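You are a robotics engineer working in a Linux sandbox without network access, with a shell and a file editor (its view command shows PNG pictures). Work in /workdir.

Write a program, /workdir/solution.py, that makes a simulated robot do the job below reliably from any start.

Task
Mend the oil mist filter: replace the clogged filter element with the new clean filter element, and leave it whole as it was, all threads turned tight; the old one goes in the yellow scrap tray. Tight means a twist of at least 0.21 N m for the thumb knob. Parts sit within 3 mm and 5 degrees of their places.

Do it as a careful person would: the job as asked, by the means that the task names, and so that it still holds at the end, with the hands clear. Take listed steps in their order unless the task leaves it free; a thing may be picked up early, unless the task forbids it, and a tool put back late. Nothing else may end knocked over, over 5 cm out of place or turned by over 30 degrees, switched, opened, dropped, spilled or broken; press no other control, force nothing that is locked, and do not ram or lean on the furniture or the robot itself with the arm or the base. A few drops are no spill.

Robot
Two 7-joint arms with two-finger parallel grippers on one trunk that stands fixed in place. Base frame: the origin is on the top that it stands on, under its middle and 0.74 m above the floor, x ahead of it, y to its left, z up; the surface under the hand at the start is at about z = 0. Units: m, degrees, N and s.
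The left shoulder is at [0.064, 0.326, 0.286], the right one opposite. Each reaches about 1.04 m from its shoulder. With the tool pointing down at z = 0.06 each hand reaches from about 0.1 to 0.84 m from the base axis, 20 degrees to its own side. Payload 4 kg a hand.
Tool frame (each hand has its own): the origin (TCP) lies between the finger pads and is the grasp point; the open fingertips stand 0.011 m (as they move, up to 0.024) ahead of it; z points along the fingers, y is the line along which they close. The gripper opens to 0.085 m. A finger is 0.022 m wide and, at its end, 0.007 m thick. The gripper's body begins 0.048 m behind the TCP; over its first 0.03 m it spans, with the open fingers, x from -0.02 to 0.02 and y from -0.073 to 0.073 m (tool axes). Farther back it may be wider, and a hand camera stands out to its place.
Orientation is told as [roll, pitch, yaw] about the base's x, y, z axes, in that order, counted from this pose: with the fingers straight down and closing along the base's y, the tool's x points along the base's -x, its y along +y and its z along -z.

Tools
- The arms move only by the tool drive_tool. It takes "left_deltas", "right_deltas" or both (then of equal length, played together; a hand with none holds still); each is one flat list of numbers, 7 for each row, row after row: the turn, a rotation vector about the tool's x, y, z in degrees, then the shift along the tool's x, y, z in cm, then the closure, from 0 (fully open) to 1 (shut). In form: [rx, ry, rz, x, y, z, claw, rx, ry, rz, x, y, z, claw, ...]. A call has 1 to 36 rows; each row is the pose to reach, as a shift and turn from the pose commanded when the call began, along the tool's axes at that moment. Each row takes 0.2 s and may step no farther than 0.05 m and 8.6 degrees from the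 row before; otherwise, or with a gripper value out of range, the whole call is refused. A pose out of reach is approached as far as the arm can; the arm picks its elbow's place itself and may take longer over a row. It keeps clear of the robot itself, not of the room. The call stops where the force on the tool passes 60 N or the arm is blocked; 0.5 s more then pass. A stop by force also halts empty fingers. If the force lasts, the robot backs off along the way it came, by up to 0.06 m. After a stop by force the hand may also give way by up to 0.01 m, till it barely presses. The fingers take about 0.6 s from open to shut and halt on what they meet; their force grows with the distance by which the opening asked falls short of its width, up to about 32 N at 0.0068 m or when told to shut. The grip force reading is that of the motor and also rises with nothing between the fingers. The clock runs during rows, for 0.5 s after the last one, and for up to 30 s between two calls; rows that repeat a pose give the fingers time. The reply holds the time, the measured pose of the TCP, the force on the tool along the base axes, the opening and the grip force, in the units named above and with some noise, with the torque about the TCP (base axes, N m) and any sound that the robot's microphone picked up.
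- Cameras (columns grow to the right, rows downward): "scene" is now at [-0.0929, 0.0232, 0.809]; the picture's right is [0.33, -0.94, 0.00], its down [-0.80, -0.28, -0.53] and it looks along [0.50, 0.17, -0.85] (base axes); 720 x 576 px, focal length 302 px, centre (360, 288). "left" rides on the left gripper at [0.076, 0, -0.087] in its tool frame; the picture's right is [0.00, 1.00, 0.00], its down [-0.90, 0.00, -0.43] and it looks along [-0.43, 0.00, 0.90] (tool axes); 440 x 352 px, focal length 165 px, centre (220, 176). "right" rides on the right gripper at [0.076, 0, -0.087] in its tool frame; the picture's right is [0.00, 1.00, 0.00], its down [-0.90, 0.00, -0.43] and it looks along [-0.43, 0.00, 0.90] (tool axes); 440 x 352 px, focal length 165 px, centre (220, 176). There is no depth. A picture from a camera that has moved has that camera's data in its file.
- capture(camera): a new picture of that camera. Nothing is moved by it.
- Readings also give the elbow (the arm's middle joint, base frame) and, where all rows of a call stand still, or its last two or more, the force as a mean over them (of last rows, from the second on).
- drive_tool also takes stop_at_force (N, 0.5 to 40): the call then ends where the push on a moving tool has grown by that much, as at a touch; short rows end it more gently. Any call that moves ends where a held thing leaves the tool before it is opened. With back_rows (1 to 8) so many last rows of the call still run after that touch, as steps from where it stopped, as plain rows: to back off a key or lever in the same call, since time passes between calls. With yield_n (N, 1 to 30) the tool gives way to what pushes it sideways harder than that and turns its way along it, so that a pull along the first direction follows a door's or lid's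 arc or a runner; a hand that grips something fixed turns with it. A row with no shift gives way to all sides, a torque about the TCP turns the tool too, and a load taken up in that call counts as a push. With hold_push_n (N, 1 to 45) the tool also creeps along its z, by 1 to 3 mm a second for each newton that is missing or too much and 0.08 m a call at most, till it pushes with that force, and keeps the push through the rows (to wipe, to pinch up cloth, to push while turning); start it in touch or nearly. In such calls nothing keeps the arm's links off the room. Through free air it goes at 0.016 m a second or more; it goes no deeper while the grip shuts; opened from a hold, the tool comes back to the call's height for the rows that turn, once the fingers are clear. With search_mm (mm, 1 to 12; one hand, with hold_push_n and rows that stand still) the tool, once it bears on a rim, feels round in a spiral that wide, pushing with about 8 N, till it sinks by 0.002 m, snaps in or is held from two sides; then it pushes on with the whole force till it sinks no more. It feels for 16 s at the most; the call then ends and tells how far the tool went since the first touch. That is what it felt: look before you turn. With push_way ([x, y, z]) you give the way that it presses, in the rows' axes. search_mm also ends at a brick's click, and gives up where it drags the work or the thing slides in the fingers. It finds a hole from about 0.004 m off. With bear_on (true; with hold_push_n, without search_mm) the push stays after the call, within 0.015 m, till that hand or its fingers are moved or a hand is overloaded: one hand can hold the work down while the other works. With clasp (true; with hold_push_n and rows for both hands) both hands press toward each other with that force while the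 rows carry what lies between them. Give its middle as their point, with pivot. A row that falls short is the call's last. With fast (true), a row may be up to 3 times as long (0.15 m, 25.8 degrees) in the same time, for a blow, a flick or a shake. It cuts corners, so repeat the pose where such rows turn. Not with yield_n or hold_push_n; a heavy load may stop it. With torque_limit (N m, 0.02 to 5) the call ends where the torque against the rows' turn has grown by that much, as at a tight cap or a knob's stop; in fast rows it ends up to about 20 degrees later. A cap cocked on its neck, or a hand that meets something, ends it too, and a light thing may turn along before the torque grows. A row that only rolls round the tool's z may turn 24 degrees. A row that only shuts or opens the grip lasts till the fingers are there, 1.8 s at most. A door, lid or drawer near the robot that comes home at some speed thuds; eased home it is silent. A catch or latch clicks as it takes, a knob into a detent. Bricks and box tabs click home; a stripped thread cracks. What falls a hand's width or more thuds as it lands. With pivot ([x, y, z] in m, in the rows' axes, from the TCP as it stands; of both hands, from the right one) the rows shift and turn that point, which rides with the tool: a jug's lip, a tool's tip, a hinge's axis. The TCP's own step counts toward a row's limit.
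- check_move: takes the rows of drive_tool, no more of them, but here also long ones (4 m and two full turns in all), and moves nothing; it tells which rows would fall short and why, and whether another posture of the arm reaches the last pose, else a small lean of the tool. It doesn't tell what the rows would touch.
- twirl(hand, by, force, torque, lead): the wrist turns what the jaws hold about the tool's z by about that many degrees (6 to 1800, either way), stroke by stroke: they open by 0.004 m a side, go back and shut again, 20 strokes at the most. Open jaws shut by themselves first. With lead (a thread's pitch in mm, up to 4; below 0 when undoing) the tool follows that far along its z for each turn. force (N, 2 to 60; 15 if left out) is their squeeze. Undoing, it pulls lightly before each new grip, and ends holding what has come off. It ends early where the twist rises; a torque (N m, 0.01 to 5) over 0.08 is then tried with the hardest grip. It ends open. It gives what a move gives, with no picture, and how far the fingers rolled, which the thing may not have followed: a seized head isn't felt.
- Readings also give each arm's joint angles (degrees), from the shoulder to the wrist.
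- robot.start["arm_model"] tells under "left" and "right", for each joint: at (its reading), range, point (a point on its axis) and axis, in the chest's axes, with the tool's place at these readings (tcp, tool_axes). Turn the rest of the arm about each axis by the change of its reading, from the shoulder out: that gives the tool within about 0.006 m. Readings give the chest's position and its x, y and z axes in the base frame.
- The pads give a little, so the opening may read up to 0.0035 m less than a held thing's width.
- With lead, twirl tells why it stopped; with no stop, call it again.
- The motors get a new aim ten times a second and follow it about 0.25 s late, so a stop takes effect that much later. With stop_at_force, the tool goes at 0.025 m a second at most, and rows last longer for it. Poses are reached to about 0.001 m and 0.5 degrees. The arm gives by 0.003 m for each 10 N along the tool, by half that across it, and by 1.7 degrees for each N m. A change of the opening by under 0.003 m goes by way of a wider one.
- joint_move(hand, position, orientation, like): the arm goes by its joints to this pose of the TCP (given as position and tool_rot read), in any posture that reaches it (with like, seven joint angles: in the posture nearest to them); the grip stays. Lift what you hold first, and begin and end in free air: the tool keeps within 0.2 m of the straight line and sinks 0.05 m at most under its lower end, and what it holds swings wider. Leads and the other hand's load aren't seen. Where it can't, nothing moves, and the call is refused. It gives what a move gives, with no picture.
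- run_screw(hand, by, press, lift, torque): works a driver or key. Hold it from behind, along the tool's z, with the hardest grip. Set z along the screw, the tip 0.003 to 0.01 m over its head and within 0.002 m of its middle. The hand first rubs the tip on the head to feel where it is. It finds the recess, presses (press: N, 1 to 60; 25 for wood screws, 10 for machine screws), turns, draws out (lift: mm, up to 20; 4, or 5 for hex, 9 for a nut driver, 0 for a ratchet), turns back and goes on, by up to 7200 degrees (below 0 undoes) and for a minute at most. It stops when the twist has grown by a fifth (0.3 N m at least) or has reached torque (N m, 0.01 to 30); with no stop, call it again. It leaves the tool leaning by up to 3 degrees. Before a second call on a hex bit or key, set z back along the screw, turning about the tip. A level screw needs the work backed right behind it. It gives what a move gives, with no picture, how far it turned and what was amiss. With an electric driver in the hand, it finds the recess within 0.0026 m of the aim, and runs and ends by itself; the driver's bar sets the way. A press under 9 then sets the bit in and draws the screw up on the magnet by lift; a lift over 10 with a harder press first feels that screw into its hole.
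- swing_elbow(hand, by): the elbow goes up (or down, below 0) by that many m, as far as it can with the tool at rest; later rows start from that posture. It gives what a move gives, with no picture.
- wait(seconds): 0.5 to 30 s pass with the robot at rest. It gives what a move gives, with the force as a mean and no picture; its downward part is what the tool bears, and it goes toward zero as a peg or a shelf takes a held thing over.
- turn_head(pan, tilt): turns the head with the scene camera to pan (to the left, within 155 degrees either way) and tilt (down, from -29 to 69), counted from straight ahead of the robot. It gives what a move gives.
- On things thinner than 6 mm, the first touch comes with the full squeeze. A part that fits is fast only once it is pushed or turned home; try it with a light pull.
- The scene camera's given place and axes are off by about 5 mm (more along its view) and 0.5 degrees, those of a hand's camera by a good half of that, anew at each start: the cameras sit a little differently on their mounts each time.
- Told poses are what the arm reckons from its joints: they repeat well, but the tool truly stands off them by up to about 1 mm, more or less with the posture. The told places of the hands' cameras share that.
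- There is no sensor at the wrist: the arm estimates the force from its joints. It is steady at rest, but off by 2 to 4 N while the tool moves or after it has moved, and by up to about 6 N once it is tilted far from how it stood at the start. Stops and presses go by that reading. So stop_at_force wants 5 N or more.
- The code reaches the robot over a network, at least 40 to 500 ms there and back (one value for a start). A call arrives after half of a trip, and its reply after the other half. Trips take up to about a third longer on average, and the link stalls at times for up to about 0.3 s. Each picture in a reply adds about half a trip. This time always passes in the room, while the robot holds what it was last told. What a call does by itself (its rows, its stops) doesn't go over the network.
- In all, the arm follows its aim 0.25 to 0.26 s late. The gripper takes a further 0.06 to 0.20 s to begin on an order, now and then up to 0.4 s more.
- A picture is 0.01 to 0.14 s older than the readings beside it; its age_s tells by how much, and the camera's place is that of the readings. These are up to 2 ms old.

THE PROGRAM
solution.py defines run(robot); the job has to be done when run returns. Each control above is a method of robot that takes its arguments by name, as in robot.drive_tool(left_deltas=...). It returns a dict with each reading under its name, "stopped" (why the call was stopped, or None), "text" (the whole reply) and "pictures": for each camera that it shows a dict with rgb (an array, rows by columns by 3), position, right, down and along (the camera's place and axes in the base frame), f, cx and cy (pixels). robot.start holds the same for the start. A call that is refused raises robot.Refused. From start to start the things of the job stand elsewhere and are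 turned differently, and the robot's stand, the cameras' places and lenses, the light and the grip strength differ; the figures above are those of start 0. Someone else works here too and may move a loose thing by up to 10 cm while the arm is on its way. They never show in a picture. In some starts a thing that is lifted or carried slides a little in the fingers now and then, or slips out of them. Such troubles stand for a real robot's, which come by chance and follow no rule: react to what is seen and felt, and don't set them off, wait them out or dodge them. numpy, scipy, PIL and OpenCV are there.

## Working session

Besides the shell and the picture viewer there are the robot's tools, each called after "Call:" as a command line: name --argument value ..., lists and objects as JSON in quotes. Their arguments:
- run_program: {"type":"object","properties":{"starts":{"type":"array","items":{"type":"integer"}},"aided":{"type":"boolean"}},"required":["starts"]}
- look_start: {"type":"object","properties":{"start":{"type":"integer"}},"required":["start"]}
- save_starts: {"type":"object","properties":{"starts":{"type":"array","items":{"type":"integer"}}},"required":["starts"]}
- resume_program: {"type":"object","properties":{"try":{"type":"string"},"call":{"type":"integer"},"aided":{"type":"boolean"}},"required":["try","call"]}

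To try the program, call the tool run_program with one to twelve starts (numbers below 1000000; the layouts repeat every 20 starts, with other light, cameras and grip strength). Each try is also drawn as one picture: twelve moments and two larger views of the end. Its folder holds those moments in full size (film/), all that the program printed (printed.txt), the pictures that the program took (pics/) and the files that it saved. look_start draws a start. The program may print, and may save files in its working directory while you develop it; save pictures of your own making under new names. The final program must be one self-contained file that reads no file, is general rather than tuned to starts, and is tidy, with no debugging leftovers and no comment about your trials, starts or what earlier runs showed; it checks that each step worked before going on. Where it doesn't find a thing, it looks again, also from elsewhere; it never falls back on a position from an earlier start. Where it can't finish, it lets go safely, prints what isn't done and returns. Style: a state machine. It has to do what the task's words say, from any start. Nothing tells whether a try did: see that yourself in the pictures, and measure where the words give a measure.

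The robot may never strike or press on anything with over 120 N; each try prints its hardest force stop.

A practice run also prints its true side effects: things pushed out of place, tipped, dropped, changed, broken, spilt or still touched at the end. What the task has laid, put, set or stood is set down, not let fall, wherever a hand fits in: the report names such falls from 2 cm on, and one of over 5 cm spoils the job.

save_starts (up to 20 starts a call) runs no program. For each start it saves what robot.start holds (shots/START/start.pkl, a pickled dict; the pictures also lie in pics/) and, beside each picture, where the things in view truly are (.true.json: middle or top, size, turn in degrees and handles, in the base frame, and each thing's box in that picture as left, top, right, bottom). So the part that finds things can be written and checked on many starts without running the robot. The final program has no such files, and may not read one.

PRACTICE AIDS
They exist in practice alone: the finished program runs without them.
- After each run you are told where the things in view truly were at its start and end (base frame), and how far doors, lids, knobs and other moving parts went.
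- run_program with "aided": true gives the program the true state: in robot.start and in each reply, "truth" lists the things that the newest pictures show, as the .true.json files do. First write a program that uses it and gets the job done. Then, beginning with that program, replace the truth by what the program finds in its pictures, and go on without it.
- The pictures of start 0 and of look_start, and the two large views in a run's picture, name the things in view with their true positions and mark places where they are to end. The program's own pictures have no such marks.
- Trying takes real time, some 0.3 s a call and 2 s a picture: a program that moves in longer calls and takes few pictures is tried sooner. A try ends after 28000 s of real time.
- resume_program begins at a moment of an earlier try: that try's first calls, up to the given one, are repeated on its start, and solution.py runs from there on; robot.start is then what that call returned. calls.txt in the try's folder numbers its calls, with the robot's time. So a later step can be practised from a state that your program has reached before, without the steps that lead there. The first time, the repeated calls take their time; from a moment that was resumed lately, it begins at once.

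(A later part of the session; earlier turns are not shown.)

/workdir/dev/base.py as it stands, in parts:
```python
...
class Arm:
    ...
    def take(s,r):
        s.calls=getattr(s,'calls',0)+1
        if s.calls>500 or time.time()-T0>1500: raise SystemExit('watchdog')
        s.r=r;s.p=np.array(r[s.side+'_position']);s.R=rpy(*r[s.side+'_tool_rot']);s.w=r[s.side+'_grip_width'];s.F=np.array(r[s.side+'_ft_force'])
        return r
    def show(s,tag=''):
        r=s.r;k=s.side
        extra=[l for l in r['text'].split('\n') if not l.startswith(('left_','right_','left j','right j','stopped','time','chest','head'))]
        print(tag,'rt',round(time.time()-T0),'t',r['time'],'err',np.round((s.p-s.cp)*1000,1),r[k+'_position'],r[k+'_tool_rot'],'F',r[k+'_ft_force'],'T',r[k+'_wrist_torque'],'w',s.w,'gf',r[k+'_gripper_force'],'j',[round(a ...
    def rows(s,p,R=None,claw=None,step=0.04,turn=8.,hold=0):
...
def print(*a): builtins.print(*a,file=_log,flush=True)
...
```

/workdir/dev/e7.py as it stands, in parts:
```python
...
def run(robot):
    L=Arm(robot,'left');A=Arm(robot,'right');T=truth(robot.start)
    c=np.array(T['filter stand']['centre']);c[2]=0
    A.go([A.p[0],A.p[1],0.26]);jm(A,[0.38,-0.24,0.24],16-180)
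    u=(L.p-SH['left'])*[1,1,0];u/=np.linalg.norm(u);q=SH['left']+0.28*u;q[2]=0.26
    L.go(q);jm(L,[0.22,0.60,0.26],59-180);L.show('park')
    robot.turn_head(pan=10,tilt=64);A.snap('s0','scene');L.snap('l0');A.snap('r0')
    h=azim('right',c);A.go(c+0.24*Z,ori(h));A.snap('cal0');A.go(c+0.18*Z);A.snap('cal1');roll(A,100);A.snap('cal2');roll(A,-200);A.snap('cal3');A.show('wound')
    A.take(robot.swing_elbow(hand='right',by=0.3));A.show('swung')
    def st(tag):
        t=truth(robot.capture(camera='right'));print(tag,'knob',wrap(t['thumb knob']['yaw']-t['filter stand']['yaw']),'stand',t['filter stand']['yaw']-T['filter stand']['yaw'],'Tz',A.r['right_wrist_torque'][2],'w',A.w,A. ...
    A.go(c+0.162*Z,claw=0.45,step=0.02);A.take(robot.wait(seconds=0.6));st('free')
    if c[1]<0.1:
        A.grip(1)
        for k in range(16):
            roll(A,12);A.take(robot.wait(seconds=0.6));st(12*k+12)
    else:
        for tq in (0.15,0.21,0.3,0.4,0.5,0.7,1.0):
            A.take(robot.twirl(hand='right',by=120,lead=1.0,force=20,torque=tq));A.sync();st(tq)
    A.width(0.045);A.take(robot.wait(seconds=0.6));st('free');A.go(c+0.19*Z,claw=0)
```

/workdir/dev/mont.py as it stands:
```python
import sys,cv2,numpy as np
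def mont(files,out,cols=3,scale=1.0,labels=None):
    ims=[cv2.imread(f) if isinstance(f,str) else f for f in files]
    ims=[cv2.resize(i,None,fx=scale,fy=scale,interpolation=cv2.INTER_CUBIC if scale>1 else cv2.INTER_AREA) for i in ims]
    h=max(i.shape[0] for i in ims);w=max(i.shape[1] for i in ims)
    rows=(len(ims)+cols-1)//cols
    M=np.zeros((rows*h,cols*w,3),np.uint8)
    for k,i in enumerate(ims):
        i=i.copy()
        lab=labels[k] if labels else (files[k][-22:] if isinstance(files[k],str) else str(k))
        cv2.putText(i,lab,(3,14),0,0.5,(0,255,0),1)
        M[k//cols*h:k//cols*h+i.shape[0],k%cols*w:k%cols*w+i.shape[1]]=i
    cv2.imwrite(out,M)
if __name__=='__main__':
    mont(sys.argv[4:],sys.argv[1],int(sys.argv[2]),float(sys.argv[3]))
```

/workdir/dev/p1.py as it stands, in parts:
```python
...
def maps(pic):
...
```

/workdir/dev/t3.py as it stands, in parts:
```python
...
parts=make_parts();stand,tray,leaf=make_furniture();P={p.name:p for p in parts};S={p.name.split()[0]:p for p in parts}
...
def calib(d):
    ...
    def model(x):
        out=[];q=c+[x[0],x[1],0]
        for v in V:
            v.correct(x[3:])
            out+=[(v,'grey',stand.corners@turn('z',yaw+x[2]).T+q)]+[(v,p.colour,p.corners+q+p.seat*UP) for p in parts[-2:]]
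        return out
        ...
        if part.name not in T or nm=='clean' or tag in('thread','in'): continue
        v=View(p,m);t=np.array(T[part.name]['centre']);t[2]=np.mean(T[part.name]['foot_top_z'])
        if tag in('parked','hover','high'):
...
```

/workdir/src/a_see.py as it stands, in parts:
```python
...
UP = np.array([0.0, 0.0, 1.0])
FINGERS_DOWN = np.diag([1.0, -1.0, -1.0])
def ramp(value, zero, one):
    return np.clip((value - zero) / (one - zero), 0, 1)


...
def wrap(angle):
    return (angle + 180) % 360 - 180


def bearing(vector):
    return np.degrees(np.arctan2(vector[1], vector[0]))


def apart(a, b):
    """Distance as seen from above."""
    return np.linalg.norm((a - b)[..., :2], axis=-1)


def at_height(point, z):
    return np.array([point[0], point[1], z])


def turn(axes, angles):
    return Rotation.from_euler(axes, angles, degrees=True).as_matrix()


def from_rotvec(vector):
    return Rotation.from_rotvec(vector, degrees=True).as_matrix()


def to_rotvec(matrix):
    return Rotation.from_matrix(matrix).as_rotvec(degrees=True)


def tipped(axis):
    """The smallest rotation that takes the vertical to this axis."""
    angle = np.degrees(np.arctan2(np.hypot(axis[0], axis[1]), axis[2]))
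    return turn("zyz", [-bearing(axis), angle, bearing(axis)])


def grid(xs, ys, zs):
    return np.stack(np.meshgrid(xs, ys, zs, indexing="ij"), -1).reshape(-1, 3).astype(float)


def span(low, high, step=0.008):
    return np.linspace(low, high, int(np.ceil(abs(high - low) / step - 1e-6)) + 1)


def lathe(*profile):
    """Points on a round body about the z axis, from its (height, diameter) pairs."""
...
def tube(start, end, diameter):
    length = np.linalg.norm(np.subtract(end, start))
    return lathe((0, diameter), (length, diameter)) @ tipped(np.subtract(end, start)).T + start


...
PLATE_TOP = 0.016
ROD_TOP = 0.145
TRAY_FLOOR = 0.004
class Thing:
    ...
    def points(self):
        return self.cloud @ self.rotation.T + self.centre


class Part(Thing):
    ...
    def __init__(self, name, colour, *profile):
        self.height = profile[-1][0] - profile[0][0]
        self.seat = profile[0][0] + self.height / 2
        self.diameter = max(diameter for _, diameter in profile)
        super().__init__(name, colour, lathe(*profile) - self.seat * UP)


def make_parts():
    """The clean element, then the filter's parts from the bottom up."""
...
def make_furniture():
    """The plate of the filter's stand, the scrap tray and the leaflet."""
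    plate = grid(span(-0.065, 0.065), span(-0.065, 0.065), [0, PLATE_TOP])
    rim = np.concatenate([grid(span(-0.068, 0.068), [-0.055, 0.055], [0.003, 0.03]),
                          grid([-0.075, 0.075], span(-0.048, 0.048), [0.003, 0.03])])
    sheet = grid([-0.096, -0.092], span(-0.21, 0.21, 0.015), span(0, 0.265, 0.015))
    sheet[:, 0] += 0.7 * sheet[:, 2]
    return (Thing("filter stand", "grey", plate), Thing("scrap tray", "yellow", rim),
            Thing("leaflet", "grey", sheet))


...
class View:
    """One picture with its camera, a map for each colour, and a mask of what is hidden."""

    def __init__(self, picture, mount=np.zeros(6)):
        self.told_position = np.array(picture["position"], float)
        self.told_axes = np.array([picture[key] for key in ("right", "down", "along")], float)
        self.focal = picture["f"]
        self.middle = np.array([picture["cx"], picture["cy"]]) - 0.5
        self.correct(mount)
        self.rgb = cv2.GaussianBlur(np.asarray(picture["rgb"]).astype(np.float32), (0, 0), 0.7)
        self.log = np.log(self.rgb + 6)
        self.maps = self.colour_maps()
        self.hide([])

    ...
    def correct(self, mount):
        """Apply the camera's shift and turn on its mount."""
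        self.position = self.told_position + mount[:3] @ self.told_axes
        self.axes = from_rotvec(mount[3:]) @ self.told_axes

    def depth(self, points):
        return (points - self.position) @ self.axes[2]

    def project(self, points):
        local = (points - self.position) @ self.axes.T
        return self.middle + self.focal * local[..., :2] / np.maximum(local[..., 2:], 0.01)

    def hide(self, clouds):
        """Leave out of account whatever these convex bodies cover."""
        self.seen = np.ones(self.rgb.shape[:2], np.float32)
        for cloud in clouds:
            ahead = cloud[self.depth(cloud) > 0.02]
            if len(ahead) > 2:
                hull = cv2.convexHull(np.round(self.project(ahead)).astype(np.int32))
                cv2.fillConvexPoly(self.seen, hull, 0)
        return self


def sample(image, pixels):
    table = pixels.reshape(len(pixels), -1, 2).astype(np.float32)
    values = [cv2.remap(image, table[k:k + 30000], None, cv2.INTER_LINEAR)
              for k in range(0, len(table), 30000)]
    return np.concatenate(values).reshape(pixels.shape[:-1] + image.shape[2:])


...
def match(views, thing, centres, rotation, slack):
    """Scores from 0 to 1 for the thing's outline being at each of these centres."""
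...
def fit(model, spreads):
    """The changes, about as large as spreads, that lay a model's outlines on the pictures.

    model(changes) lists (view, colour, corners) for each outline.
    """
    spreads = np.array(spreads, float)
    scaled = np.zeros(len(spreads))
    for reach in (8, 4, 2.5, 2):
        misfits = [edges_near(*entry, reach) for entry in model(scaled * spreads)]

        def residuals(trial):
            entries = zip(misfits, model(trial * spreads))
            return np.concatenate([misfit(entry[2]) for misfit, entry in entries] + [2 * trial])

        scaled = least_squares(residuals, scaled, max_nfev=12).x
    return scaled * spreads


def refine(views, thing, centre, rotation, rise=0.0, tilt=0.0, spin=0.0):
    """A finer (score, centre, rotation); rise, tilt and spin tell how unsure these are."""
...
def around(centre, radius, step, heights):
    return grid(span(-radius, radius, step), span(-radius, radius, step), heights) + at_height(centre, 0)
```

View /workdir/v/a.png

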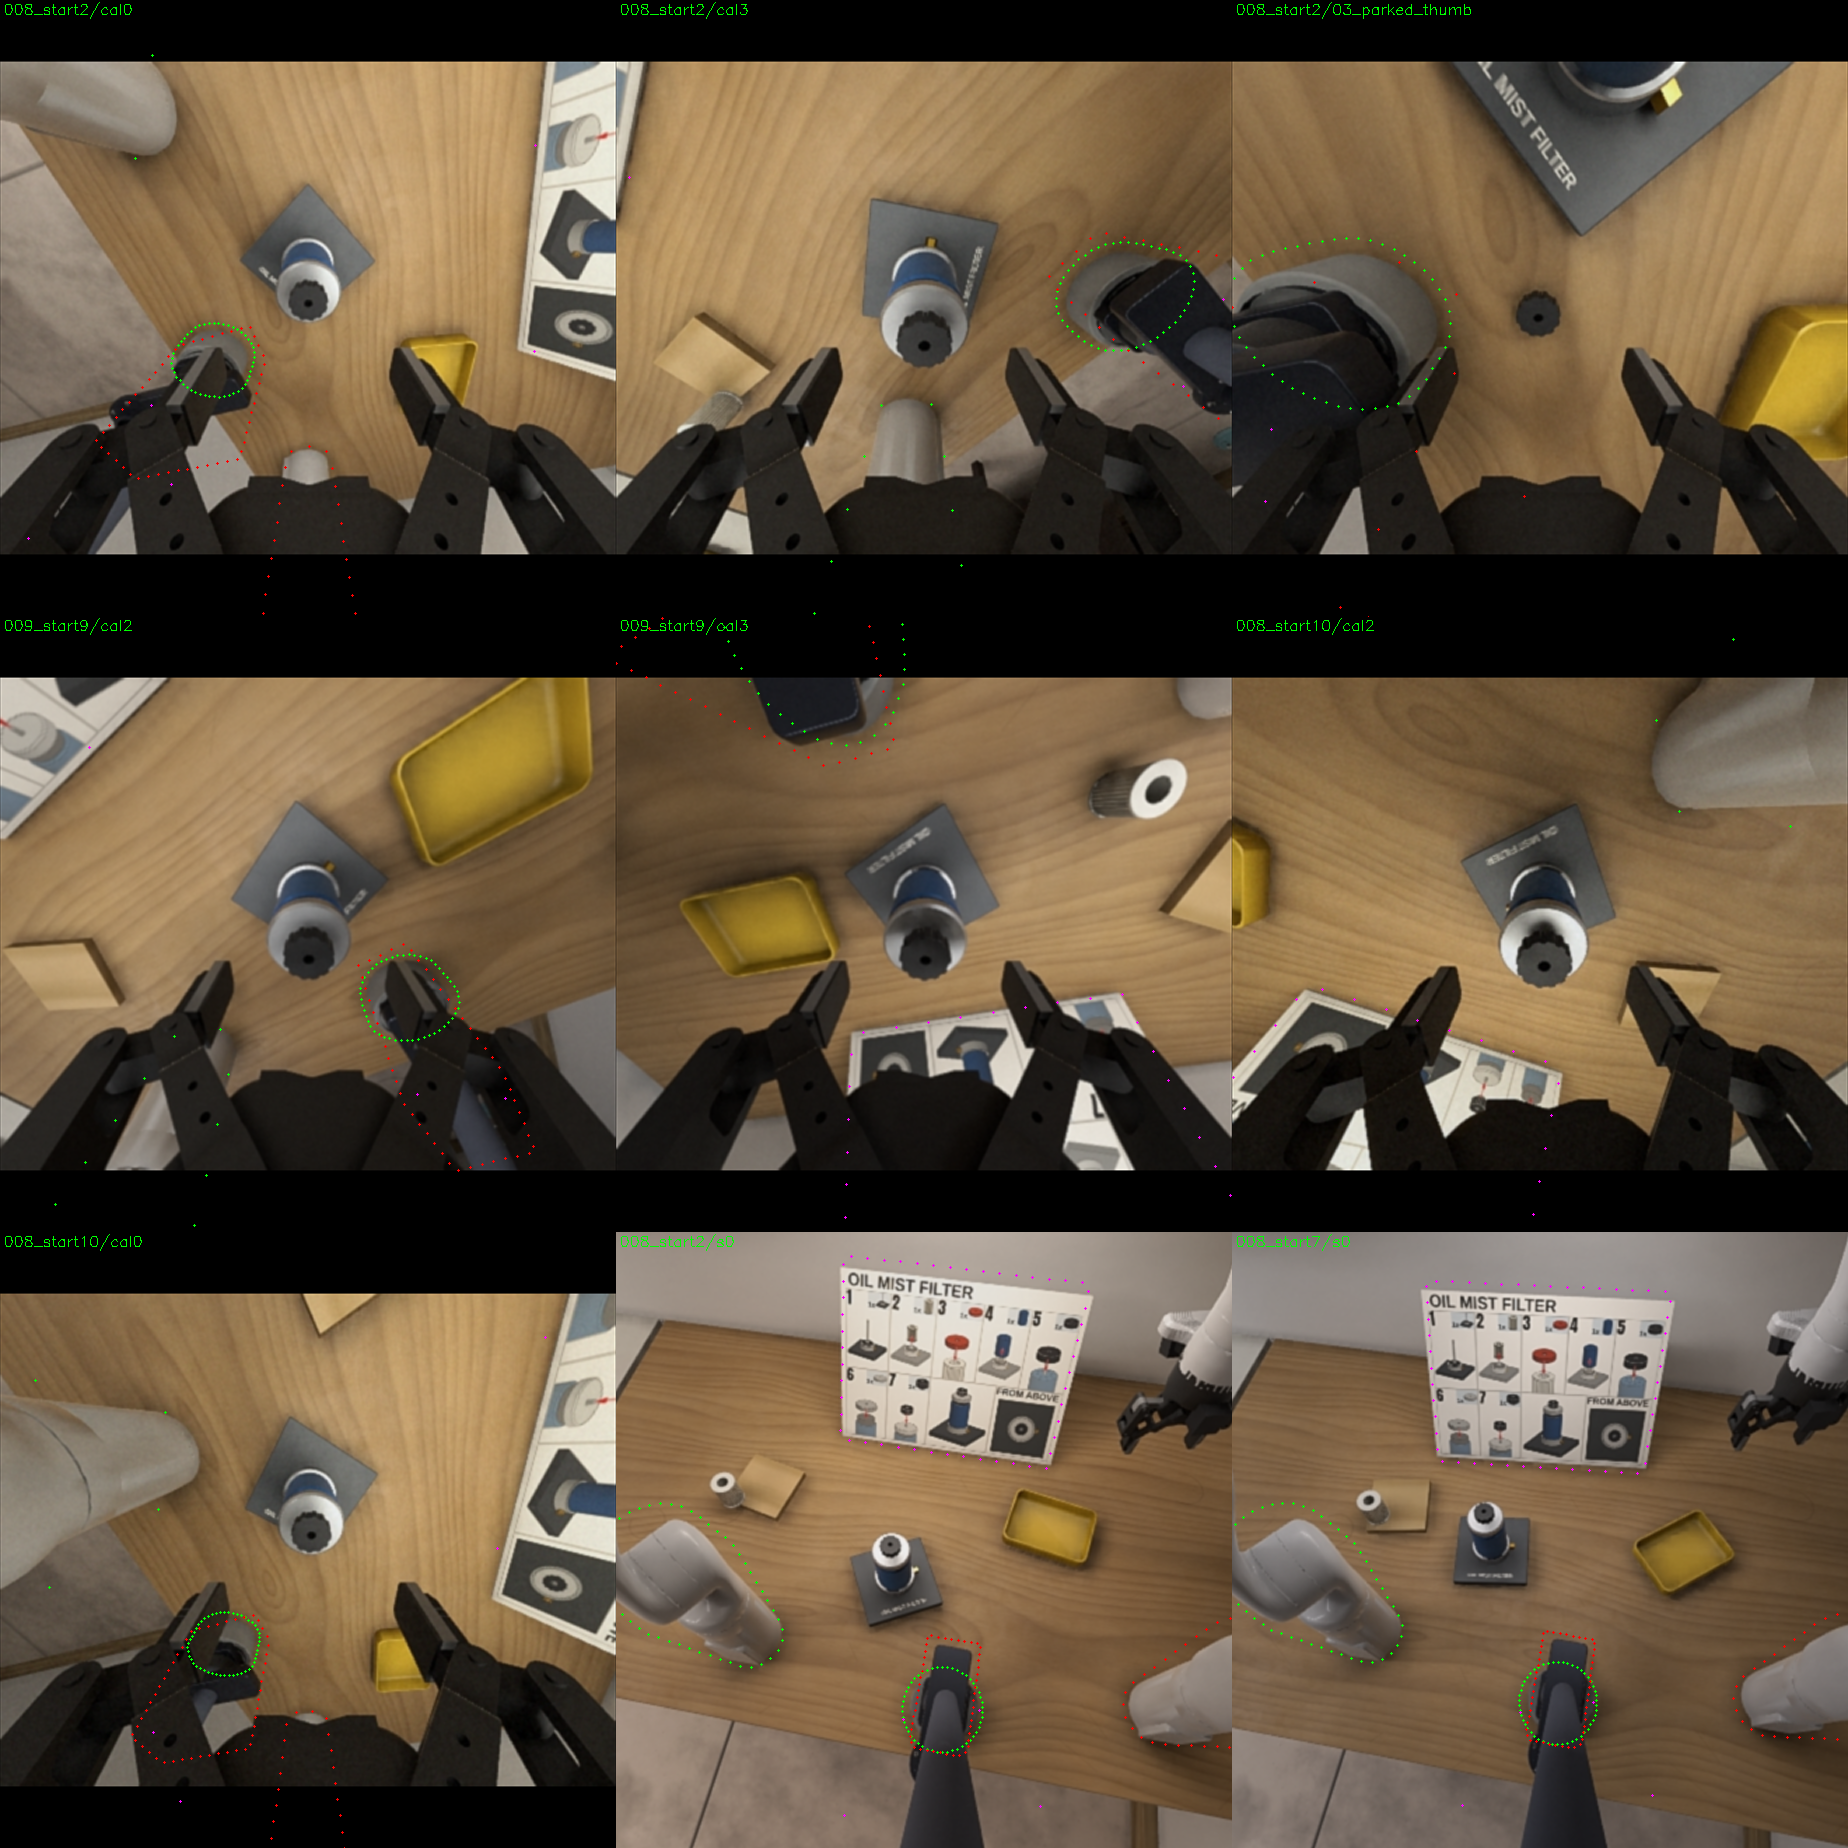

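```bash
cd /workdir && sed -i 's/sheet\[:, 0\] += 0.7 \*/sheet[:, 0] += 0.58 */; s/span(-0.21, 0.21, 0.015)/span(-0.212, 0.212, 0.015)/' src/a_see.py && sed -i 's/for p in parts\[-2:\]\]/for p in parts[-1:]]/' dev/t3.py && python dev/t3.py | grep -v "low\|held\|parked\|high"
cat > src/b_arm.py <<'E'


# -------------------------------------------------------------------------------------- arms

UPPER_ARM, FOREARM, HAND = 0.4208, 0.3143, 0.3095
WIDE_OPEN = 0.085
TOUCH = 5.0


class Mishap(Exception):
    """A move did not go as meant; the job can go on after a new look."""


class Stuck(Exception):
    """The job cannot be finished."""


def finger_reach(opening):
    """How far the fingertips stand ahead of the TCP at this opening."""
    return 0.011 + 0.93 * (np.sqrt(0.05715 ** 2 - (opening / 2 - 0.0049) ** 2) - 0.043)


def hand_boxes(narrow, wide):
    """Half of a hand that works between two openings, as x, y, z ranges in the tool's axes."""
    tips, inner, outer = finger_reach(narrow), narrow / 2, wide / 2
    return np.array([
        [(-0.011, 0.011), (inner, outer + 0.008), (tips - 0.016, tips)],
        [(-0.012, 0.012), (inner, outer + 0.018), (tips - 0.040, tips - 0.016)],
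        [(-0.020, 0.020), (inner, outer + 0.032), (-0.048, tips - 0.040)],
        [(-0.020, 0.020), (0.0, 0.073), (-0.078, -0.048)],
        [(-0.045, 0.045), (0.0, 0.050), (-0.350, -0.078)],
        [(0.045, 0.100), (0.0, 0.035), (-0.190, -0.075)],
    ])


def gaps(boxes, position, rotation, obstacles):
    """The distance from each box of the hand to the nearest obstacle point."""
    near = obstacles[apart(obstacles, position - 0.1 * rotation[:, 2]) < 0.2]
    local = (near - position) @ rotation
    local[:, 1] = abs(local[:, 1])
    outside = np.maximum(np.maximum(boxes[:, None, :, 0] - local, local - boxes[:, None, :, 1]), 0)
    return np.linalg.norm(outside, axis=2).min(axis=1, initial=1.0)


class Link:
    """The robot, with its newest readings."""

    def __init__(self, robot):
        self.robot, self.readings = robot, dict(robot.start)

    def call(self, control, **arguments):
        try:
            reply = getattr(self.robot, control)(**arguments)
        except self.robot.Refused as refusal:
            raise Mishap(f"{control} was refused: {refusal}") from refusal
        self.readings.update(reply)
        return reply


class Arm:
    """One arm with its gripper and camera."""

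    def __init__(self, link, side, rest_azimuth):
        self.link, self.side = link, side
        self.mirror = 1 if side == "right" else -1
        foot = link.readings["arm_model"][side]["point"][0]
        self.shoulder = at_height(foot, 0) + link.readings["chest position"]
        self.rest = self.station(rest_azimuth, 0.32, 0.25), turn("z", rest_azimuth) @ FINGERS_DOWN
        self.mount, self.calibrated = np.zeros(6), False
        self.opening = WIDE_OPEN

    def reading(self, name):
        return np.array(self.link.readings[f"{self.side}_{name}"], float)

    @property
    def position(self):
        return self.reading("position")

    @property
    def rotation(self):
        return turn("xyz", self.reading("tool_rot")) @ turn("z", 180) @ FINGERS_DOWN

    def azimuth(self, point):
        return bearing(point - self.shoulder)

    def station(self, azimuth, radius, z):
        return at_height(self.shoulder + turn("z", azimuth) @ [radius, 0, 0], z)

    def twist(self, position, rotation):
        """How far the hand's camera side is turned from pointing away from the shoulder."""
        return wrap(bearing(rotation[:, 0]) - self.azimuth(position))

    def posture(self, position, rotation):
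        """The joint angles for a pose with the elbow up, or None if it is out of reach."""
        wrist = position - HAND * rotation[:, 2] - self.shoulder
        stretch = np.linalg.norm(wrist)
        if not 0.25 < stretch < 0.728:
            return None
        at_elbow = (UPPER_ARM ** 2 + FOREARM ** 2 - stretch ** 2) / (2 * UPPER_ARM * FOREARM)
        at_shoulder = (UPPER_ARM ** 2 + stretch ** 2 - FOREARM ** 2) / (2 * UPPER_ARM * stretch)
        bend = 180 - np.degrees(np.arccos(at_elbow))
        pitch = np.degrees(np.arccos(wrist[2] / stretch) - np.arccos(at_shoulder))
        hand = turn("yz", [pitch + bend, bearing(wrist)]).T @ rotation @ turn("z", 180)
        swivel, flex = bearing(hand[:, 2]), np.degrees(np.arccos(np.clip(hand[2, 2], -1, 1)))
        roll = bearing(turn("yz", [flex, swivel]).T @ hand[:, 0])
        if flex > 114 or max(abs(swivel), abs(roll), abs(bearing(wrist))) > 165:
            return None
        angles = np.array([bearing(wrist), pitch, 0, bend, -swivel, flex, -roll])
        angles[::2] *= self.mirror
        return angles

    def column(self):
        return lathe((0, 0.1), (0.16, 0.1), (0.26, 0.13), (0.34, 0.12)) + at_height(self.shoulder, 0)

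    def links(self):
        elbow, wrist = self.reading("elbow"), self.position - HAND * self.rotation[:, 2]
        return [tube(self.shoulder, elbow, 0.12), tube(elbow, wrist, 0.11)]

    def hand(self):
        """The corners of the hand's boxes, with a margin, from the fingertips back."""
        width = float(self.reading("grip_width"))
        return [(grid(*box) * [1, side, 1]) @ self.rotation.T + self.position
                for box in hand_boxes(width, width) + [-0.003, 0.003] for side in (1, -1)]

    def drive(self, rotvec, shift, count, **options):
        """Turn and shift in the tool's axes in so many even rows; gives why it stopped, if it did."""
        closure = float(np.clip(1 - self.opening / WIDE_OPEN, 0, 1))
        whole = np.r_[rotvec, 100 * np.asarray(shift)]
        rows = [[*(whole * k / count).tolist(), closure] for k in range(1, count + 1)]
        reply = self.link.call("drive_tool", **{f"{self.side}_deltas": sum(rows, [])}, **options)
        if "left the tool" in (reply["stopped"] or ""):
            raise Mishap("a part left the fingers")
        return reply["stopped"]

    def move(self, position, rotation=None, step=0.03, guard=None):
        """Go straight to a pose. With a guard force, stop at a touch and tell whether there was one."""
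        rotation = self.rotation if rotation is None else rotation
        options = {} if guard is None else {"stop_at_force": guard}
        for _ in range(2):
            shift = (position - self.position) @ self.rotation
            rotvec = to_rotvec(self.rotation.T @ rotation)
            count = max(np.linalg.norm(shift) / step, np.linalg.norm(rotvec) / 7)
            stopped = self.drive(rotvec, shift, int(np.clip(np.ceil(count), 1, 36)), **options)
            if stopped and guard is not None:
                return True
            if stopped:
                raise Mishap(f"the {self.side} arm was stopped: {stopped}")
            if np.linalg.norm(position - self.position) < 0.0025:
                return False
        raise Mishap(f"the {self.side} arm fell short of its aim")

    def roll(self, angle, advance=0.0, **options):
        """Roll about the tool's z, going so far along it."""
        return self.drive(angle * UP, advance * UP, max(2, int(np.ceil(abs(angle) / 20))), **options)

    def grip(self, opening):
        self.opening = min(opening, WIDE_OPEN)
        self.drive(np.zeros(3), np.zeros(3), 1)

    def swing(self, position, rotation):
        """Go to a pose by the joints, ending with the elbow up."""
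        posture = self.posture(position, rotation)
        if posture is None:
            raise Mishap(f"a pose is out of the {self.side} arm's reach")
        told = rotation @ FINGERS_DOWN @ turn("z", 180)
        yaw = bearing(told[:, 0])
        unturned = turn("z", -yaw) @ told
        roll, pitch = bearing(unturned[1, 1:] * [1, -1]), bearing(unturned[::2, 0] * [1, -1])
        reply = self.link.call("joint_move", hand=self.side, position=position.tolist(),
                               orientation=[float(roll), float(pitch), float(yaw)],
                               like=posture.tolist())
        if reply["stopped"]:
            raise Mishap(f"the {self.side} arm was stopped: {reply['stopped']}")
E
cat > src/c_job.py <<'E'


# ------------------------------------------------------------------------------------- bench

CLEAR_HEIGHT = 0.168
SWING_RADIUS = 0.37
RIGHT_LIMIT = -0.43
BENCH_MIDDLE, BENCH_RADIUS = np.array([0.3, 0.17, 0.0]), 0.6


def is_upright(part):
    return part.rotation[2, 2] > 0.995


def on_end(rotation):
    return abs(rotation[2, 2]) > 0.7


def half_height(part, rotation):
    """How high a part's middle is over its lowest point."""
    level = np.hypot(rotation[0, 2], rotation[1, 2])
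    return (part.height * abs(rotation[2, 2]) + part.diameter * level) / 2


def good_score(thing):
    return 0.25 if thing.colour == "brown" else 0.42


class Bench:
    """What is known of the things on the table, kept up to date from pictures."""

    def __init__(self, link, arms):
        self.link, self.arms = link, arms
        self.parts = make_parts()
        self.stand, self.tray, self.leaflet = make_furniture()
        self.stack = list(self.parts[1:])
        self.head_post = [lathe((0, 0.12), (0.04, 0.12)), tube([0, 0, 0.1], [-0.15, 0, 0.75], 0.07),
                          grid(span(-0.06, 0.07), [-0.035, 0, 0.035], span(0, 0.17, 0.02))]
        self.clutter = np.zeros((0, 3))

    def known(self, things, but=None):
        return [thing for thing in things if thing is not but and thing.centre is not None]

    def stand_middle(self):
        """The stand's foot ring and rod."""
        if self.stand.centre is None:
            return []
        return [lathe((PLATE_TOP, 0.07), (0.044, 0.07)) + self.stand.centre,
                lathe((0.044, 0.007), (ROD_TOP, 0.007)) + self.stand.centre]

    def obstacles(self, arm, but):
        """Points on everything that this arm's hand has to keep off."""
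        other, = (each for each in self.arms if each is not arm)
        things = self.known([*self.parts, self.stand, self.tray, self.leaflet], but)
        edge = grid(span(0, 0.8, 0.02), [RIGHT_LIMIT], span(0, 0.6, 0.02))
        return np.concatenate([thing.points() for thing in things] + self.stand_middle() + self.head_post
                              + [edge, arm.column(), other.column()] + other.links() + other.hand())

    def capture(self, arm=None):
        """A new view from a hand's camera or, with no arm, from the head's."""
        camera = arm.side if arm else "scene"
        picture = self.link.call("capture", camera=camera)["pictures"][camera]
        robot = list(self.head_post)
        for each in self.arms:
            robot += [each.column()] + (each.hand()[:8] if each is arm else each.links() + each.hand())
        return View(picture, arm.mount if arm else np.zeros(6), robot)

    def masked(self, views, thing, on_rod=False):
        """The views with the robot and all that could be taken for this thing left out."""
        others = [] if on_rod else self.known([*self.parts, self.leaflet], thing)
        clouds = [other.points() for other in others] + ([] if on_rod else self.stand_middle())
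        return [view.hide(clouds) for view in views]

    def note(self, thing, centre, rotation):
        thing.centre, thing.rotation = centre, rotation
        if thing is self.stand:
            for part in self.stack:
                part.centre, part.rotation = at_height(centre, part.seat), np.eye(3)

    def find_flat(self, view, thing, middle, radius):
        """The (score, centre, rotation) of the stand, the tray or the leaflet."""
        yaws = {self.stand: range(0, 90, 9), self.tray: range(0, 180, 9), self.leaflet: range(-32, 33, 4)}
        views = self.masked([view], thing)
        _, centre, rotation = search(views, thing, around(middle, radius, 0.01, [0]),
                                     [turn("z", yaw) for yaw in yaws[thing]], 0.01)
        return refine(views, thing, centre, rotation, spin=8)

    def find_again(self, view, thing, radius):
        """The (score, centre, rotation) of a thing that may have been slid along the table."""
        if not isinstance(thing, Part):
            return self.find_flat(view, thing, thing.centre, radius)
        views = self.masked([view], thing, self.over_stand(thing))
        centres = around(thing.centre, radius, 0.004, [thing.centre[2]])
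        _, centre, rotation = search(views, thing, centres, [thing.rotation], 0.004)
        return refine(views, thing, centre, rotation)

    def find_anyhow(self, views, part, middle, radius, ruled_out=()):
        """The (score, centre, rotation) of a part that may stand, lean or lie, or sit on the rod."""
        attitudes = [turn("yz", [tilt, yaw]) for tilt, yaws in (
            (0, [0]), (22, range(0, 360, 60)), (55, range(0, 360, 45)), (90, range(0, 180, 15)))
            for yaw in yaws]

        def best(centres, rotation, on_rod):
            for place in ruled_out:
                centres = centres[np.linalg.norm(centres - place, axis=1) > 0.02]
            return (*search(views, part, centres, [rotation], 0.004), on_rod)

        self.masked(views, part)
        found = [best(around(middle, radius, 0.005, half_height(part, rotation) + span(0, PLATE_TOP)),
                      rotation, False) for rotation in attitudes]
        if part.handled:
            self.masked(views, part, on_rod=True)
            heights = span(part.seat, ROD_TOP + part.height / 2, 0.005)
            found += [best(around(self.stand.centre, 0.025, 0.005, heights), rotation, True)
                      for rotation in attitudes[:7]]
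        found.sort(key=lambda entry: -entry[0])
        return max((refine(self.masked(views, part, on_rod), part, centre, rotation, rise=0.005, tilt=12)
                    for _, centre, rotation, on_rod in found[:4]), key=lambda entry: entry[0])

    def refresh(self, view, but=None):
        """Follow the things that are plainly no longer where they were; tells if there were any."""
        moved = False
        loose = [part for part in self.parts if part not in self.stack]
        for thing in self.known([self.stand, self.tray, *loose], but):
            views = self.masked([view], thing)
            in_sight = sample(view.seen, view.project(thing.points())).mean() > 0.6
            if not in_sight or match(views, thing, thing.centre[None], thing.rotation, 0.012)[0] > 0.5:
                continue
            score, centre, rotation = self.find_again(view, thing, 0.12)
            if score > 1.4 * good_score(thing) and apart(centre, thing.centre) > 0.03 * view.depth(centre):
                self.note(thing, centre, rotation)
                moved = True
        return moved

    def sight_stand(self, view):
        """Measure the stand from close above; tells how far it has moved."""
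        score, centre, rotation = self.find_again(view, self.stand, 0.12)
        if score < good_score(self.stand):
            raise Mishap("the filter stand is not under the hand")
        shift = apart(centre, self.stand.centre)
        if shift > 0.0008:
            self.note(self.stand, centre, rotation)
        return shift

    def map_clutter(self, view):
        """Note where the table is not seen to be bare wood."""
        green = view.log[..., 1]
        relief = cv2.morphologyEx(green, cv2.MORPH_GRADIENT, np.ones((3, 3), np.uint8))
        coloured = sum(view.maps[colour] for colour in ("grey", "blue", "red", "yellow"))
        bare = np.float32((coloured < 0.5) & (relief < 0.22))
        places = around(BENCH_MIDDLE, BENCH_RADIUS, 0.003, [0])
        self.clutter = places[sample(bare, view.project(places)) < 0.5]

    def free_spots(self, part, worker):
        """Places on the table for a part: roomy ones near the filter come first."""
        spots = around(BENCH_MIDDLE, BENCH_RADIUS, 0.01, [0])
        reach = apart(spots, worker.shoulder)
        spots = spots[(0.29 < reach) & (reach < 0.64) & (spots[:, 0] > 0.13)
                      & (spots[:, 1] > RIGHT_LIMIT + 0.13)]
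        obstacles = self.obstacles(worker, part)
        low = np.concatenate([self.clutter, obstacles[obstacles[:, 2] < 0.1]])
        tall = obstacles[(0.1 <= obstacles[:, 2]) & (obstacles[:, 2] < 0.2)]
        room = np.minimum(cKDTree(low[:, :2]).query(spots[:, :2])[0] - part.diameter / 2,
                          cKDTree(tall[:, :2]).query(spots[:, :2])[0] - 0.08)
        order = np.argsort(apart(spots, self.stand.centre) - 15 * np.minimum(room, 0.05))
        return spots[order[room[order] > 0.012]]

    def over_stand(self, part):
        return apart(part.centre, self.stand.centre) < 0.03 and part.centre[2] > 0.05

    def in_tray(self, part):
        local = (part.centre - self.tray.centre) @ self.tray.rotation
        return np.all(abs(local) < [0.055, 0.035, 0.04])


# --------------------------------------------------------------------------------------- job

THREAD_PITCH = 0.001
THREAD_START = 0.143
TIGHT_TORQUE = 0.35
GRIP_SLACK = 0.018
VISITS_PER_STEP = 12


class Goal(Enum):
    TABLE = "stand the {} on the table"
    TRAY = "put the {} in the scrap tray"
    ROD = "fit the {} on the filter"


class State(Enum):
    SURVEY = auto()
    CALIBRATE = auto()
    NEXT_STEP = auto()
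    APPROACH = auto()
    SEARCH = auto()
    STUDY = auto()
    GRASP = auto()
    UNSCREW = auto()
    LIFT = auto()
    TURN_UP = auto()
    SET_DOWN = auto()
    MOUNT = auto()
    TIGHTEN = auto()
    CHECK_SEAT = auto()
    RECOVER = auto()
    FINISH = auto()
    DONE = auto()


class Job:
    """The state machine: each state is the method of its name and gives the next state."""

    def __init__(self, robot):
        self.link = Link(robot)
        self.arms = Arm(self.link, "right", 16), Arm(self.link, "left", 59)
        self.bench = Bench(self.link, self.arms)
        self.clean, self.clogged, *covers = self.bench.parts
        self.knob = covers[-1]
        self.steps = ([(self.clean, Goal.TABLE)] + [(part, Goal.TABLE) for part in covers[::-1]]
                      + [(self.clogged, Goal.TRAY)] + [(part, Goal.ROD) for part in (self.clean, *covers)]
                      + [(self.clogged, Goal.TRAY)])
        self.worker = self.arm = self.arms[0]  # the arm for the filter, and the one now at work
        self.hold = None                       # the held part's centre and rotation in the tool's axes
        self.aim = None                        # the pose in which the part is to be grasped
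        self.failed_grasps, self.ruled_out = [], []
        self.visits = Counter()

    @property
    def part(self):
        return self.steps[0][0]

    @property
    def goal(self):
        return self.steps[0][1]

    def run(self):
        state = State.SURVEY
        try:
            while state is not State.DONE:
                self.visits[state] += 1
                if self.visits[state] > VISITS_PER_STEP:
                    raise Stuck(f"{state.name.lower()} was tried too often")
                try:
                    state = getattr(self, state.name.lower())()
                except Mishap as mishap:
                    print(f"In {state.name.lower()}: {mishap}")
                    if state not in (State.SURVEY, State.FINISH):
                        state = State.RECOVER
            print("The filter is whole and tight, with the clean element in it and the old one in the tray.")
        except Stuck as reason:
            self.let_go()
            left = "; ".join(dict.fromkeys(goal.value.format(part.name) for part, goal in self.steps))
            print(f"Stopped, as {reason}. Not done: {left or 'move the hands clear'}.")

    # ------------------------------------------------------------------------------ states

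    def survey(self):
        """Clear the view and find the leaflet, the filter, the tray and the bare table."""
        for arm in self.arms:
            arm.move(arm.station(arm.azimuth(arm.position), 0.28, 0.26), step=0.04)
            arm.swing(*arm.rest)
        bench = self.bench
        for view in self.lookouts():
            for thing in (bench.leaflet, bench.stand, bench.tray):
                if thing.centre is None:
                    score, centre, rotation = bench.find_flat(view, thing, BENCH_MIDDLE, BENCH_RADIUS)
                    if score > good_score(thing):
                        bench.note(thing, centre, rotation)
            if not len(bench.clutter):
                bench.map_clutter(view)
            if len(bench.known([bench.stand, bench.tray])) == 2:
                return State.CALIBRATE
        raise Stuck("the filter or the scrap tray was not found")

    def calibrate(self):
        """Look at the filter from several sides: this gives its axis and the camera's true mount."""
        bench, stand = self.bench, self.bench.stand
        arm = self.worker = self.choose_worker()
        self.travel(arm, *self.over_rod(0.2))
        views = [bench.capture(arm)]
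        if bench.sight_stand(views[0]) > 0.03:
            return State.CALIBRATE
        arm.move(*self.over_rod(0.182))
        low, high = self.sweep()
        for angle in (0, high, low - high):
            arm.roll(-angle)
            views.append(bench.capture(arm))
        things = [stand] + [part for part in bench.stack if part is self.knob]

        def model(changes):
            outlines = []
            for view in views:
                view.correct(changes[3:])
                outlines += [(view, thing.colour, thing.corners @ (turn("z", changes[2]) @ thing.rotation).T
                              + thing.centre + [*changes[:2], 0]) for thing in things]
            return outlines

        bench.masked(views, stand, on_rod=True)
        changes = fit(model, [0.01, 0.01, 5] + [0.003] * 3 + [0.3] * 3)
        model(changes)
        bench.note(stand, stand.centre + [*changes[:2], 0], turn("z", changes[2]) @ stand.rotation)
        scores = [match([view], stand, stand.centre[None], stand.rotation, 0.002)[0]
                  for view in bench.masked(views, stand)]
        if min(scores) < good_score(stand):
            return State.CALIBRATE
        arm.mount, arm.calibrated = changes[3:], True
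        return State.SEARCH if self.part.centre is None else State.APPROACH

    def next_step(self):
        self.steps.pop(0)
        self.visits.clear()
        self.failed_grasps, self.ruled_out = [], []
        return State.APPROACH if self.steps else State.FINISH

    def approach(self):
        """Come down over the part in two stages, making sure at each that it is still there."""
        bench, part = self.bench, self.part
        self.worker = self.choose_worker()
        if not self.worker.calibrated:
            return State.CALIBRATE
        arm, position, rotation = self.plan_grasp()
        reach = position - part.centre
        self.travel(arm, position, rotation)
        for close in (False, True):
            if close:
                arm.move(part.centre + reach + 0.045 * UP, rotation)
            view = bench.capture(arm)
            if not close and bench.refresh(view, but=part):
                return State.APPROACH
            if part in bench.stack and bench.sight_stand(view) > 0.01:
                return State.APPROACH
            score, centre, _ = bench.find_again(view, part, 0.004 if part in bench.stack else 0.12)
            if part in bench.stack:
                if score > 0.7 * good_score(part):
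                    break
                raise Stuck(f"the {part.name} is not seen in its place on the filter")
            if score < good_score(part):
                return State.SEARCH
            shift, part.centre = apart(centre, part.centre), centre
            if shift > 0.012:
                return State.STUDY
            if self.goal_is_met(arm, rotation):
                return State.NEXT_STEP
        self.aim = part.centre + reach, rotation
        return State.UNSCREW if part is self.knob and self.is_centred() else State.GRASP

    def search(self):
        """Look for the part all over the table, from one place after another."""
        for view in self.lookouts():
            self.bench.refresh(view, but=self.part)
            score, centre, rotation = self.bench.find_anyhow([view], self.part, BENCH_MIDDLE, BENCH_RADIUS,
                                                             self.ruled_out)
            if score > good_score(self.part):
                self.bench.note(self.part, centre, rotation)
                return State.STUDY
        raise Stuck(f"the {self.part.name} was not found")

    def study(self):
        """Tell from three close views just where the part is and how it lies."""
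        bench, part = self.bench, self.part
        arm, stations = self.viewpoints(part.centre)
        views = []
        for position, rotation in stations:
            self.travel(arm, position, rotation)
            views.append(bench.capture(arm))
        score, centre, rotation = bench.find_anyhow(views, part, part.centre, 0.13)
        if score < 0.9 * good_score(part):
            self.ruled_out.append(part.centre)
            return State.SEARCH
        axis = rotation[:, 2] * np.sign(rotation[2, 2] or 1)
        foot = centre[2] - part.height / 2
        if axis[2] > 0.985:
            axis = UP
            level = min((0, TRAY_FLOOR, PLATE_TOP), key=lambda height: abs(height - foot))
            centre = centre + (level - foot) * UP * (abs(level - foot) < 0.006)
        bench.note(part, centre, tipped(axis))
        self.ruled_out = []
        seated = self.is_centred() and abs(centre[2] - part.seat) < 0.003
        if self.goal is Goal.ROD and seated and part is not self.knob and not self.visits[State.CHECK_SEAT]:
            return State.CHECK_SEAT
        return State.APPROACH

    def grasp(self):
        arm, (position, rotation) = self.arm, self.aim
        self.failed_grasps.append(rotation)
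        self.close_on_part(position, rotation)
        self.failed_grasps.pop()
        offset = (self.part.centre - arm.position) @ arm.rotation
        self.hold = offset * [1, 0, 1], rotation.T @ self.part.rotation
        return State.LIFT

    def unscrew(self):
        """Undo the knob stroke by stroke, until it follows a light pull."""
        arm, knob = self.arm, self.knob
        low, high = self.sweep()
        arm.roll(arm.twist(arm.position, arm.rotation) - low)
        self.close_on_part(*self.over_rod(self.grasp_height(knob), low))
        offset = (knob.centre - arm.position) @ arm.rotation
        rise = THREAD_PITCH * (high - low) / 360
        for _ in range(int(0.011 / rise)):
            if arm.roll(low - high, -rise):
                raise Mishap("the hand was stopped while undoing the knob")
            knob.centre = knob.centre + rise * UP
            if knob.centre[2] - knob.height / 2 > THREAD_START - 0.0015 and self.follows_pull():
                self.hold = offset * [1, 0, 1], FINGERS_DOWN
                return State.LIFT
            arm.grip(knob.diameter + 0.012)
            arm.roll(high - low)
            arm.grip(0)
        raise Mishap("the knob has not come off")

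    def lift(self):
        arm, part = self.arm, self.part
        on_rod = self.bench.over_stand(part)
        part.handled, part.resting = True, False
        if part in self.bench.stack:
            self.bench.stack.remove(part)
        top = at_height(arm.position, max(self.safe_height(arm), arm.position[2]))
        if arm.move(top, step=0.02, guard=15 if on_rod else None):
            self.release(part.centre)
            raise Mishap(f"the {part.name} caught on the rod")
        self.check_grip()
        if (arm.rotation @ self.hold[1])[2, 2] < 0.7 and part is not self.clogged:
            return State.TURN_UP
        square = self.hold[1][2, 2] < -0.995
        return State.MOUNT if self.goal is Goal.ROD and arm is self.worker and square else State.SET_DOWN

    def turn_up(self):
        """Hand a lying or upturned part over, top first, to the other hand held level."""
        giver, part = self.arm, self.part
        taker, = (arm for arm in self.arms if arm is not giver)
        meeting, across = np.array([0.38, 0.06, 0.26]), np.array([0.0, taker.mirror, 0.0])
        taking = np.c_[UP, np.cross(across, UP), across]
        if on_end(self.hold[1]):
            giving = np.c_[[1, 0, 0], np.cross(-across, [1, 0, 0]), -across]
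        else:
            giving = turn("z", bearing(across)) @ FINGERS_DOWN
        axis = giving @ self.hold[1][:, 2]
        axis *= np.sign(axis @ across)
        giving = Rotation.align_vectors([across], [axis])[0].as_matrix() @ giving
        give_at = meeting - giving @ self.hold[0]
        take_at = meeting - (self.grasp_height(part) - part.centre[2]) * across
        self.travel(giver, *giver.rest)
        taker.swing(take_at - 0.06 * across, taking)
        giver.swing(give_at + 0.03 * across, giving)
        giver.move(give_at, giving, step=0.01)
        self.check_grip()
        taker.grip(part.diameter + GRIP_SLACK)
        if taker.move(take_at, taking, step=0.004, guard=10):
            raise Mishap("the hands touched")
        taker.grip(0)
        if not self.grips_part(taker):
            taker.grip(WIDE_OPEN)
            raise Mishap(f"the second hand missed the {part.name}")
        self.arm, self.hold = taker, ((meeting - take_at) @ taking, FINGERS_DOWN)
        giver.grip(part.diameter + GRIP_SLACK)
        self.part_hands()
        return State.SET_DOWN

    def set_down(self):
        """Set the part in the tray or on a free spot, by touch, and see that it stays."""
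        bench, arm, part = self.bench, self.arm, self.part
        centre, position, rotation = self.plan_place()
        self.travel(arm, position, rotation)
        if bench.refresh(self.look_past_part(), but=part):
            return State.SET_DOWN
        arm.move(position + 0.025 * UP, rotation, step=0.02)
        if not arm.move(position - 0.012 * UP, rotation, step=0.0025, guard=TOUCH):
            raise Mishap(f"the {part.name} met no support")
        self.release(centre)
        score, part.centre, _ = bench.find_again(bench.capture(arm), part, 0.02)
        if score < good_score(part) or apart(part.centre, centre) > 0.012:
            return State.STUDY
        part.resting = True
        if self.goal is Goal.TABLE or self.goal is Goal.TRAY and bench.in_tray(part):
            return State.NEXT_STEP
        return State.APPROACH

    def mount(self):
        """Lower the part over the rod, feeling for the hole wherever it stops short."""
        bench, arm, part = self.bench, self.arm, self.part
        self.travel(arm, *self.over_rod(0))
        view = self.look_past_part()
        if bench.sight_stand(view) > 0.01:
            return State.MOUNT if self.choose_worker() is arm else State.SET_DOWN
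        if not self.measure_hold(view):
            return State.SET_DOWN
        seat = THREAD_START + part.height / 2 if part is self.knob else part.seat
        position, rotation = self.carrying_pose(at_height(bench.stand.centre, seat), arm.azimuth(bench.stand.centre))
        above = position + (ROD_TOP + 0.005 + part.height / 2 - seat) * UP
        arm.move(above, rotation, step=0.01)
        for width in (3, 3, 5, 5, 0):
            arm.move(at_height(arm.position, position[2] - 0.005), rotation, step=0.003, guard=TOUCH)
            if arm.position[2] < position[2] + 0.0015 or not width:
                break
            arm.roll(0, hold_push_n=8, search_mm=width)
        if arm.position[2] > position[2] + 0.004:
            arm.move(at_height(arm.position, above[2]), rotation, guard=15)
            return State.SET_DOWN
        if part is self.knob:
            return State.TIGHTEN
        self.release(at_height(bench.stand.centre, seat))
        return State.CHECK_SEAT

    def tighten(self):
        """Start the knob on its thread, run it down, and finish at the set torque."""
        arm, knob = self.arm, self.knob
        low, high = self.sweep()
        arm.roll(-low, 0.0015)
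        if self.follows_pull():
            return State.MOUNT if self.visits[State.TIGHTEN] % 2 else State.SET_DOWN
        foot = THREAD_START + THREAD_PITCH * low / 360
        self.hold = None
        self.bench.note(knob, at_height(self.bench.stand.centre, foot + knob.height / 2), np.eye(3))
        arm.grip(knob.diameter + 0.012)
        arm.move(*self.over_rod(self.grasp_height(knob), low))
        fall = THREAD_PITCH * (high - low) / 360
        while knob.centre[2] - fall > knob.seat + THREAD_PITCH / 2:
            arm.roll(low - high)
            arm.grip(0)
            stopped = arm.roll(high - low, fall, torque_limit=0.3)
            arm.grip(knob.diameter + 0.012)
            knob.centre = knob.centre - fall * UP
            if stopped:
                break
        arm.roll(low)
        self.link.call("swing_elbow", hand=arm.side, by=0.3)
        for _ in range(4):
            reply = self.link.call("twirl", hand=arm.side, by=720, force=20, torque=TIGHT_TORQUE,
                                   lead=1000 * THREAD_PITCH)
            if "rose to the torque" in (reply["stopped"] or ""):
                arm.opening = knob.diameter + GRIP_SLACK
                return State.CHECK_SEAT
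        raise Mishap("the knob did not come tight")

    def check_seat(self):
        """See that the part is centred on the rod, and feel that its top is as low as it should be."""
        bench, arm, part = self.bench, self.worker, self.part
        self.travel(arm, *self.over_rod(0))
        view = bench.capture(arm)
        bench.sight_stand(view)
        bench.note(part, at_height(bench.stand.centre, part.seat), np.eye(3))
        score, centre, _ = bench.find_again(view, part, 0.004)
        if score < good_score(part) or apart(centre, part.centre) > 0.004:
            return State.STUDY
        arm.opening = 0.018
        position, rotation = self.over_rod(part.seat + part.height / 2 + finger_reach(arm.opening))
        arm.move(position + 0.02 * UP, rotation)
        touched = arm.move(position - 0.005 * UP, rotation, step=0.002, guard=TOUCH)
        seated = touched and abs(arm.position[2] - position[2]) < 0.0022
        arm.move(position + 0.02 * UP, rotation)
        if not seated:
            return State.STUDY
        bench.stack.append(part)
        return State.NEXT_STEP

    def recover(self):
        """After a mishap, get clear and go on from where the part really is."""
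        arm, part = self.arm, self.part
        self.link.call("wait", seconds=1.5)
        if self.hold is not None and not self.grips_part(arm):
            self.hold, part.centre = None, at_height(arm.position, part.height / 2)
        if self.hold is None:
            arm.grip(part.diameter + GRIP_SLACK)
        if any(each.rotation[2, 2] > -0.5 for each in self.arms):
            self.part_hands()
        self.rise(arm, guard=15)
        if self.visits[State.RECOVER] > 1:
            self.bench.refresh(next(self.lookouts()), but=part)
        if self.hold is not None:
            return State.LIFT
        if part.centre is None:
            return State.SEARCH
        return State.APPROACH if part in self.bench.stack else State.STUDY

    def finish(self):
        for arm in self.arms:
            self.send_to_rest(arm)
        return State.DONE

    # ---------------------------------------------------------------------------- planning

    def choose_worker(self):
        """The arm that can stand upright over the filter, from its foot to above the rod."""
        centre = self.bench.stand.centre
        for arm in self.arms:
            rotation = turn("z", arm.azimuth(centre)) @ FINGERS_DOWN
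            if all(arm.posture(at_height(centre, z), rotation) is not None for z in (0.09, 0.24)):
                return arm
        raise Stuck("the filter is out of reach")

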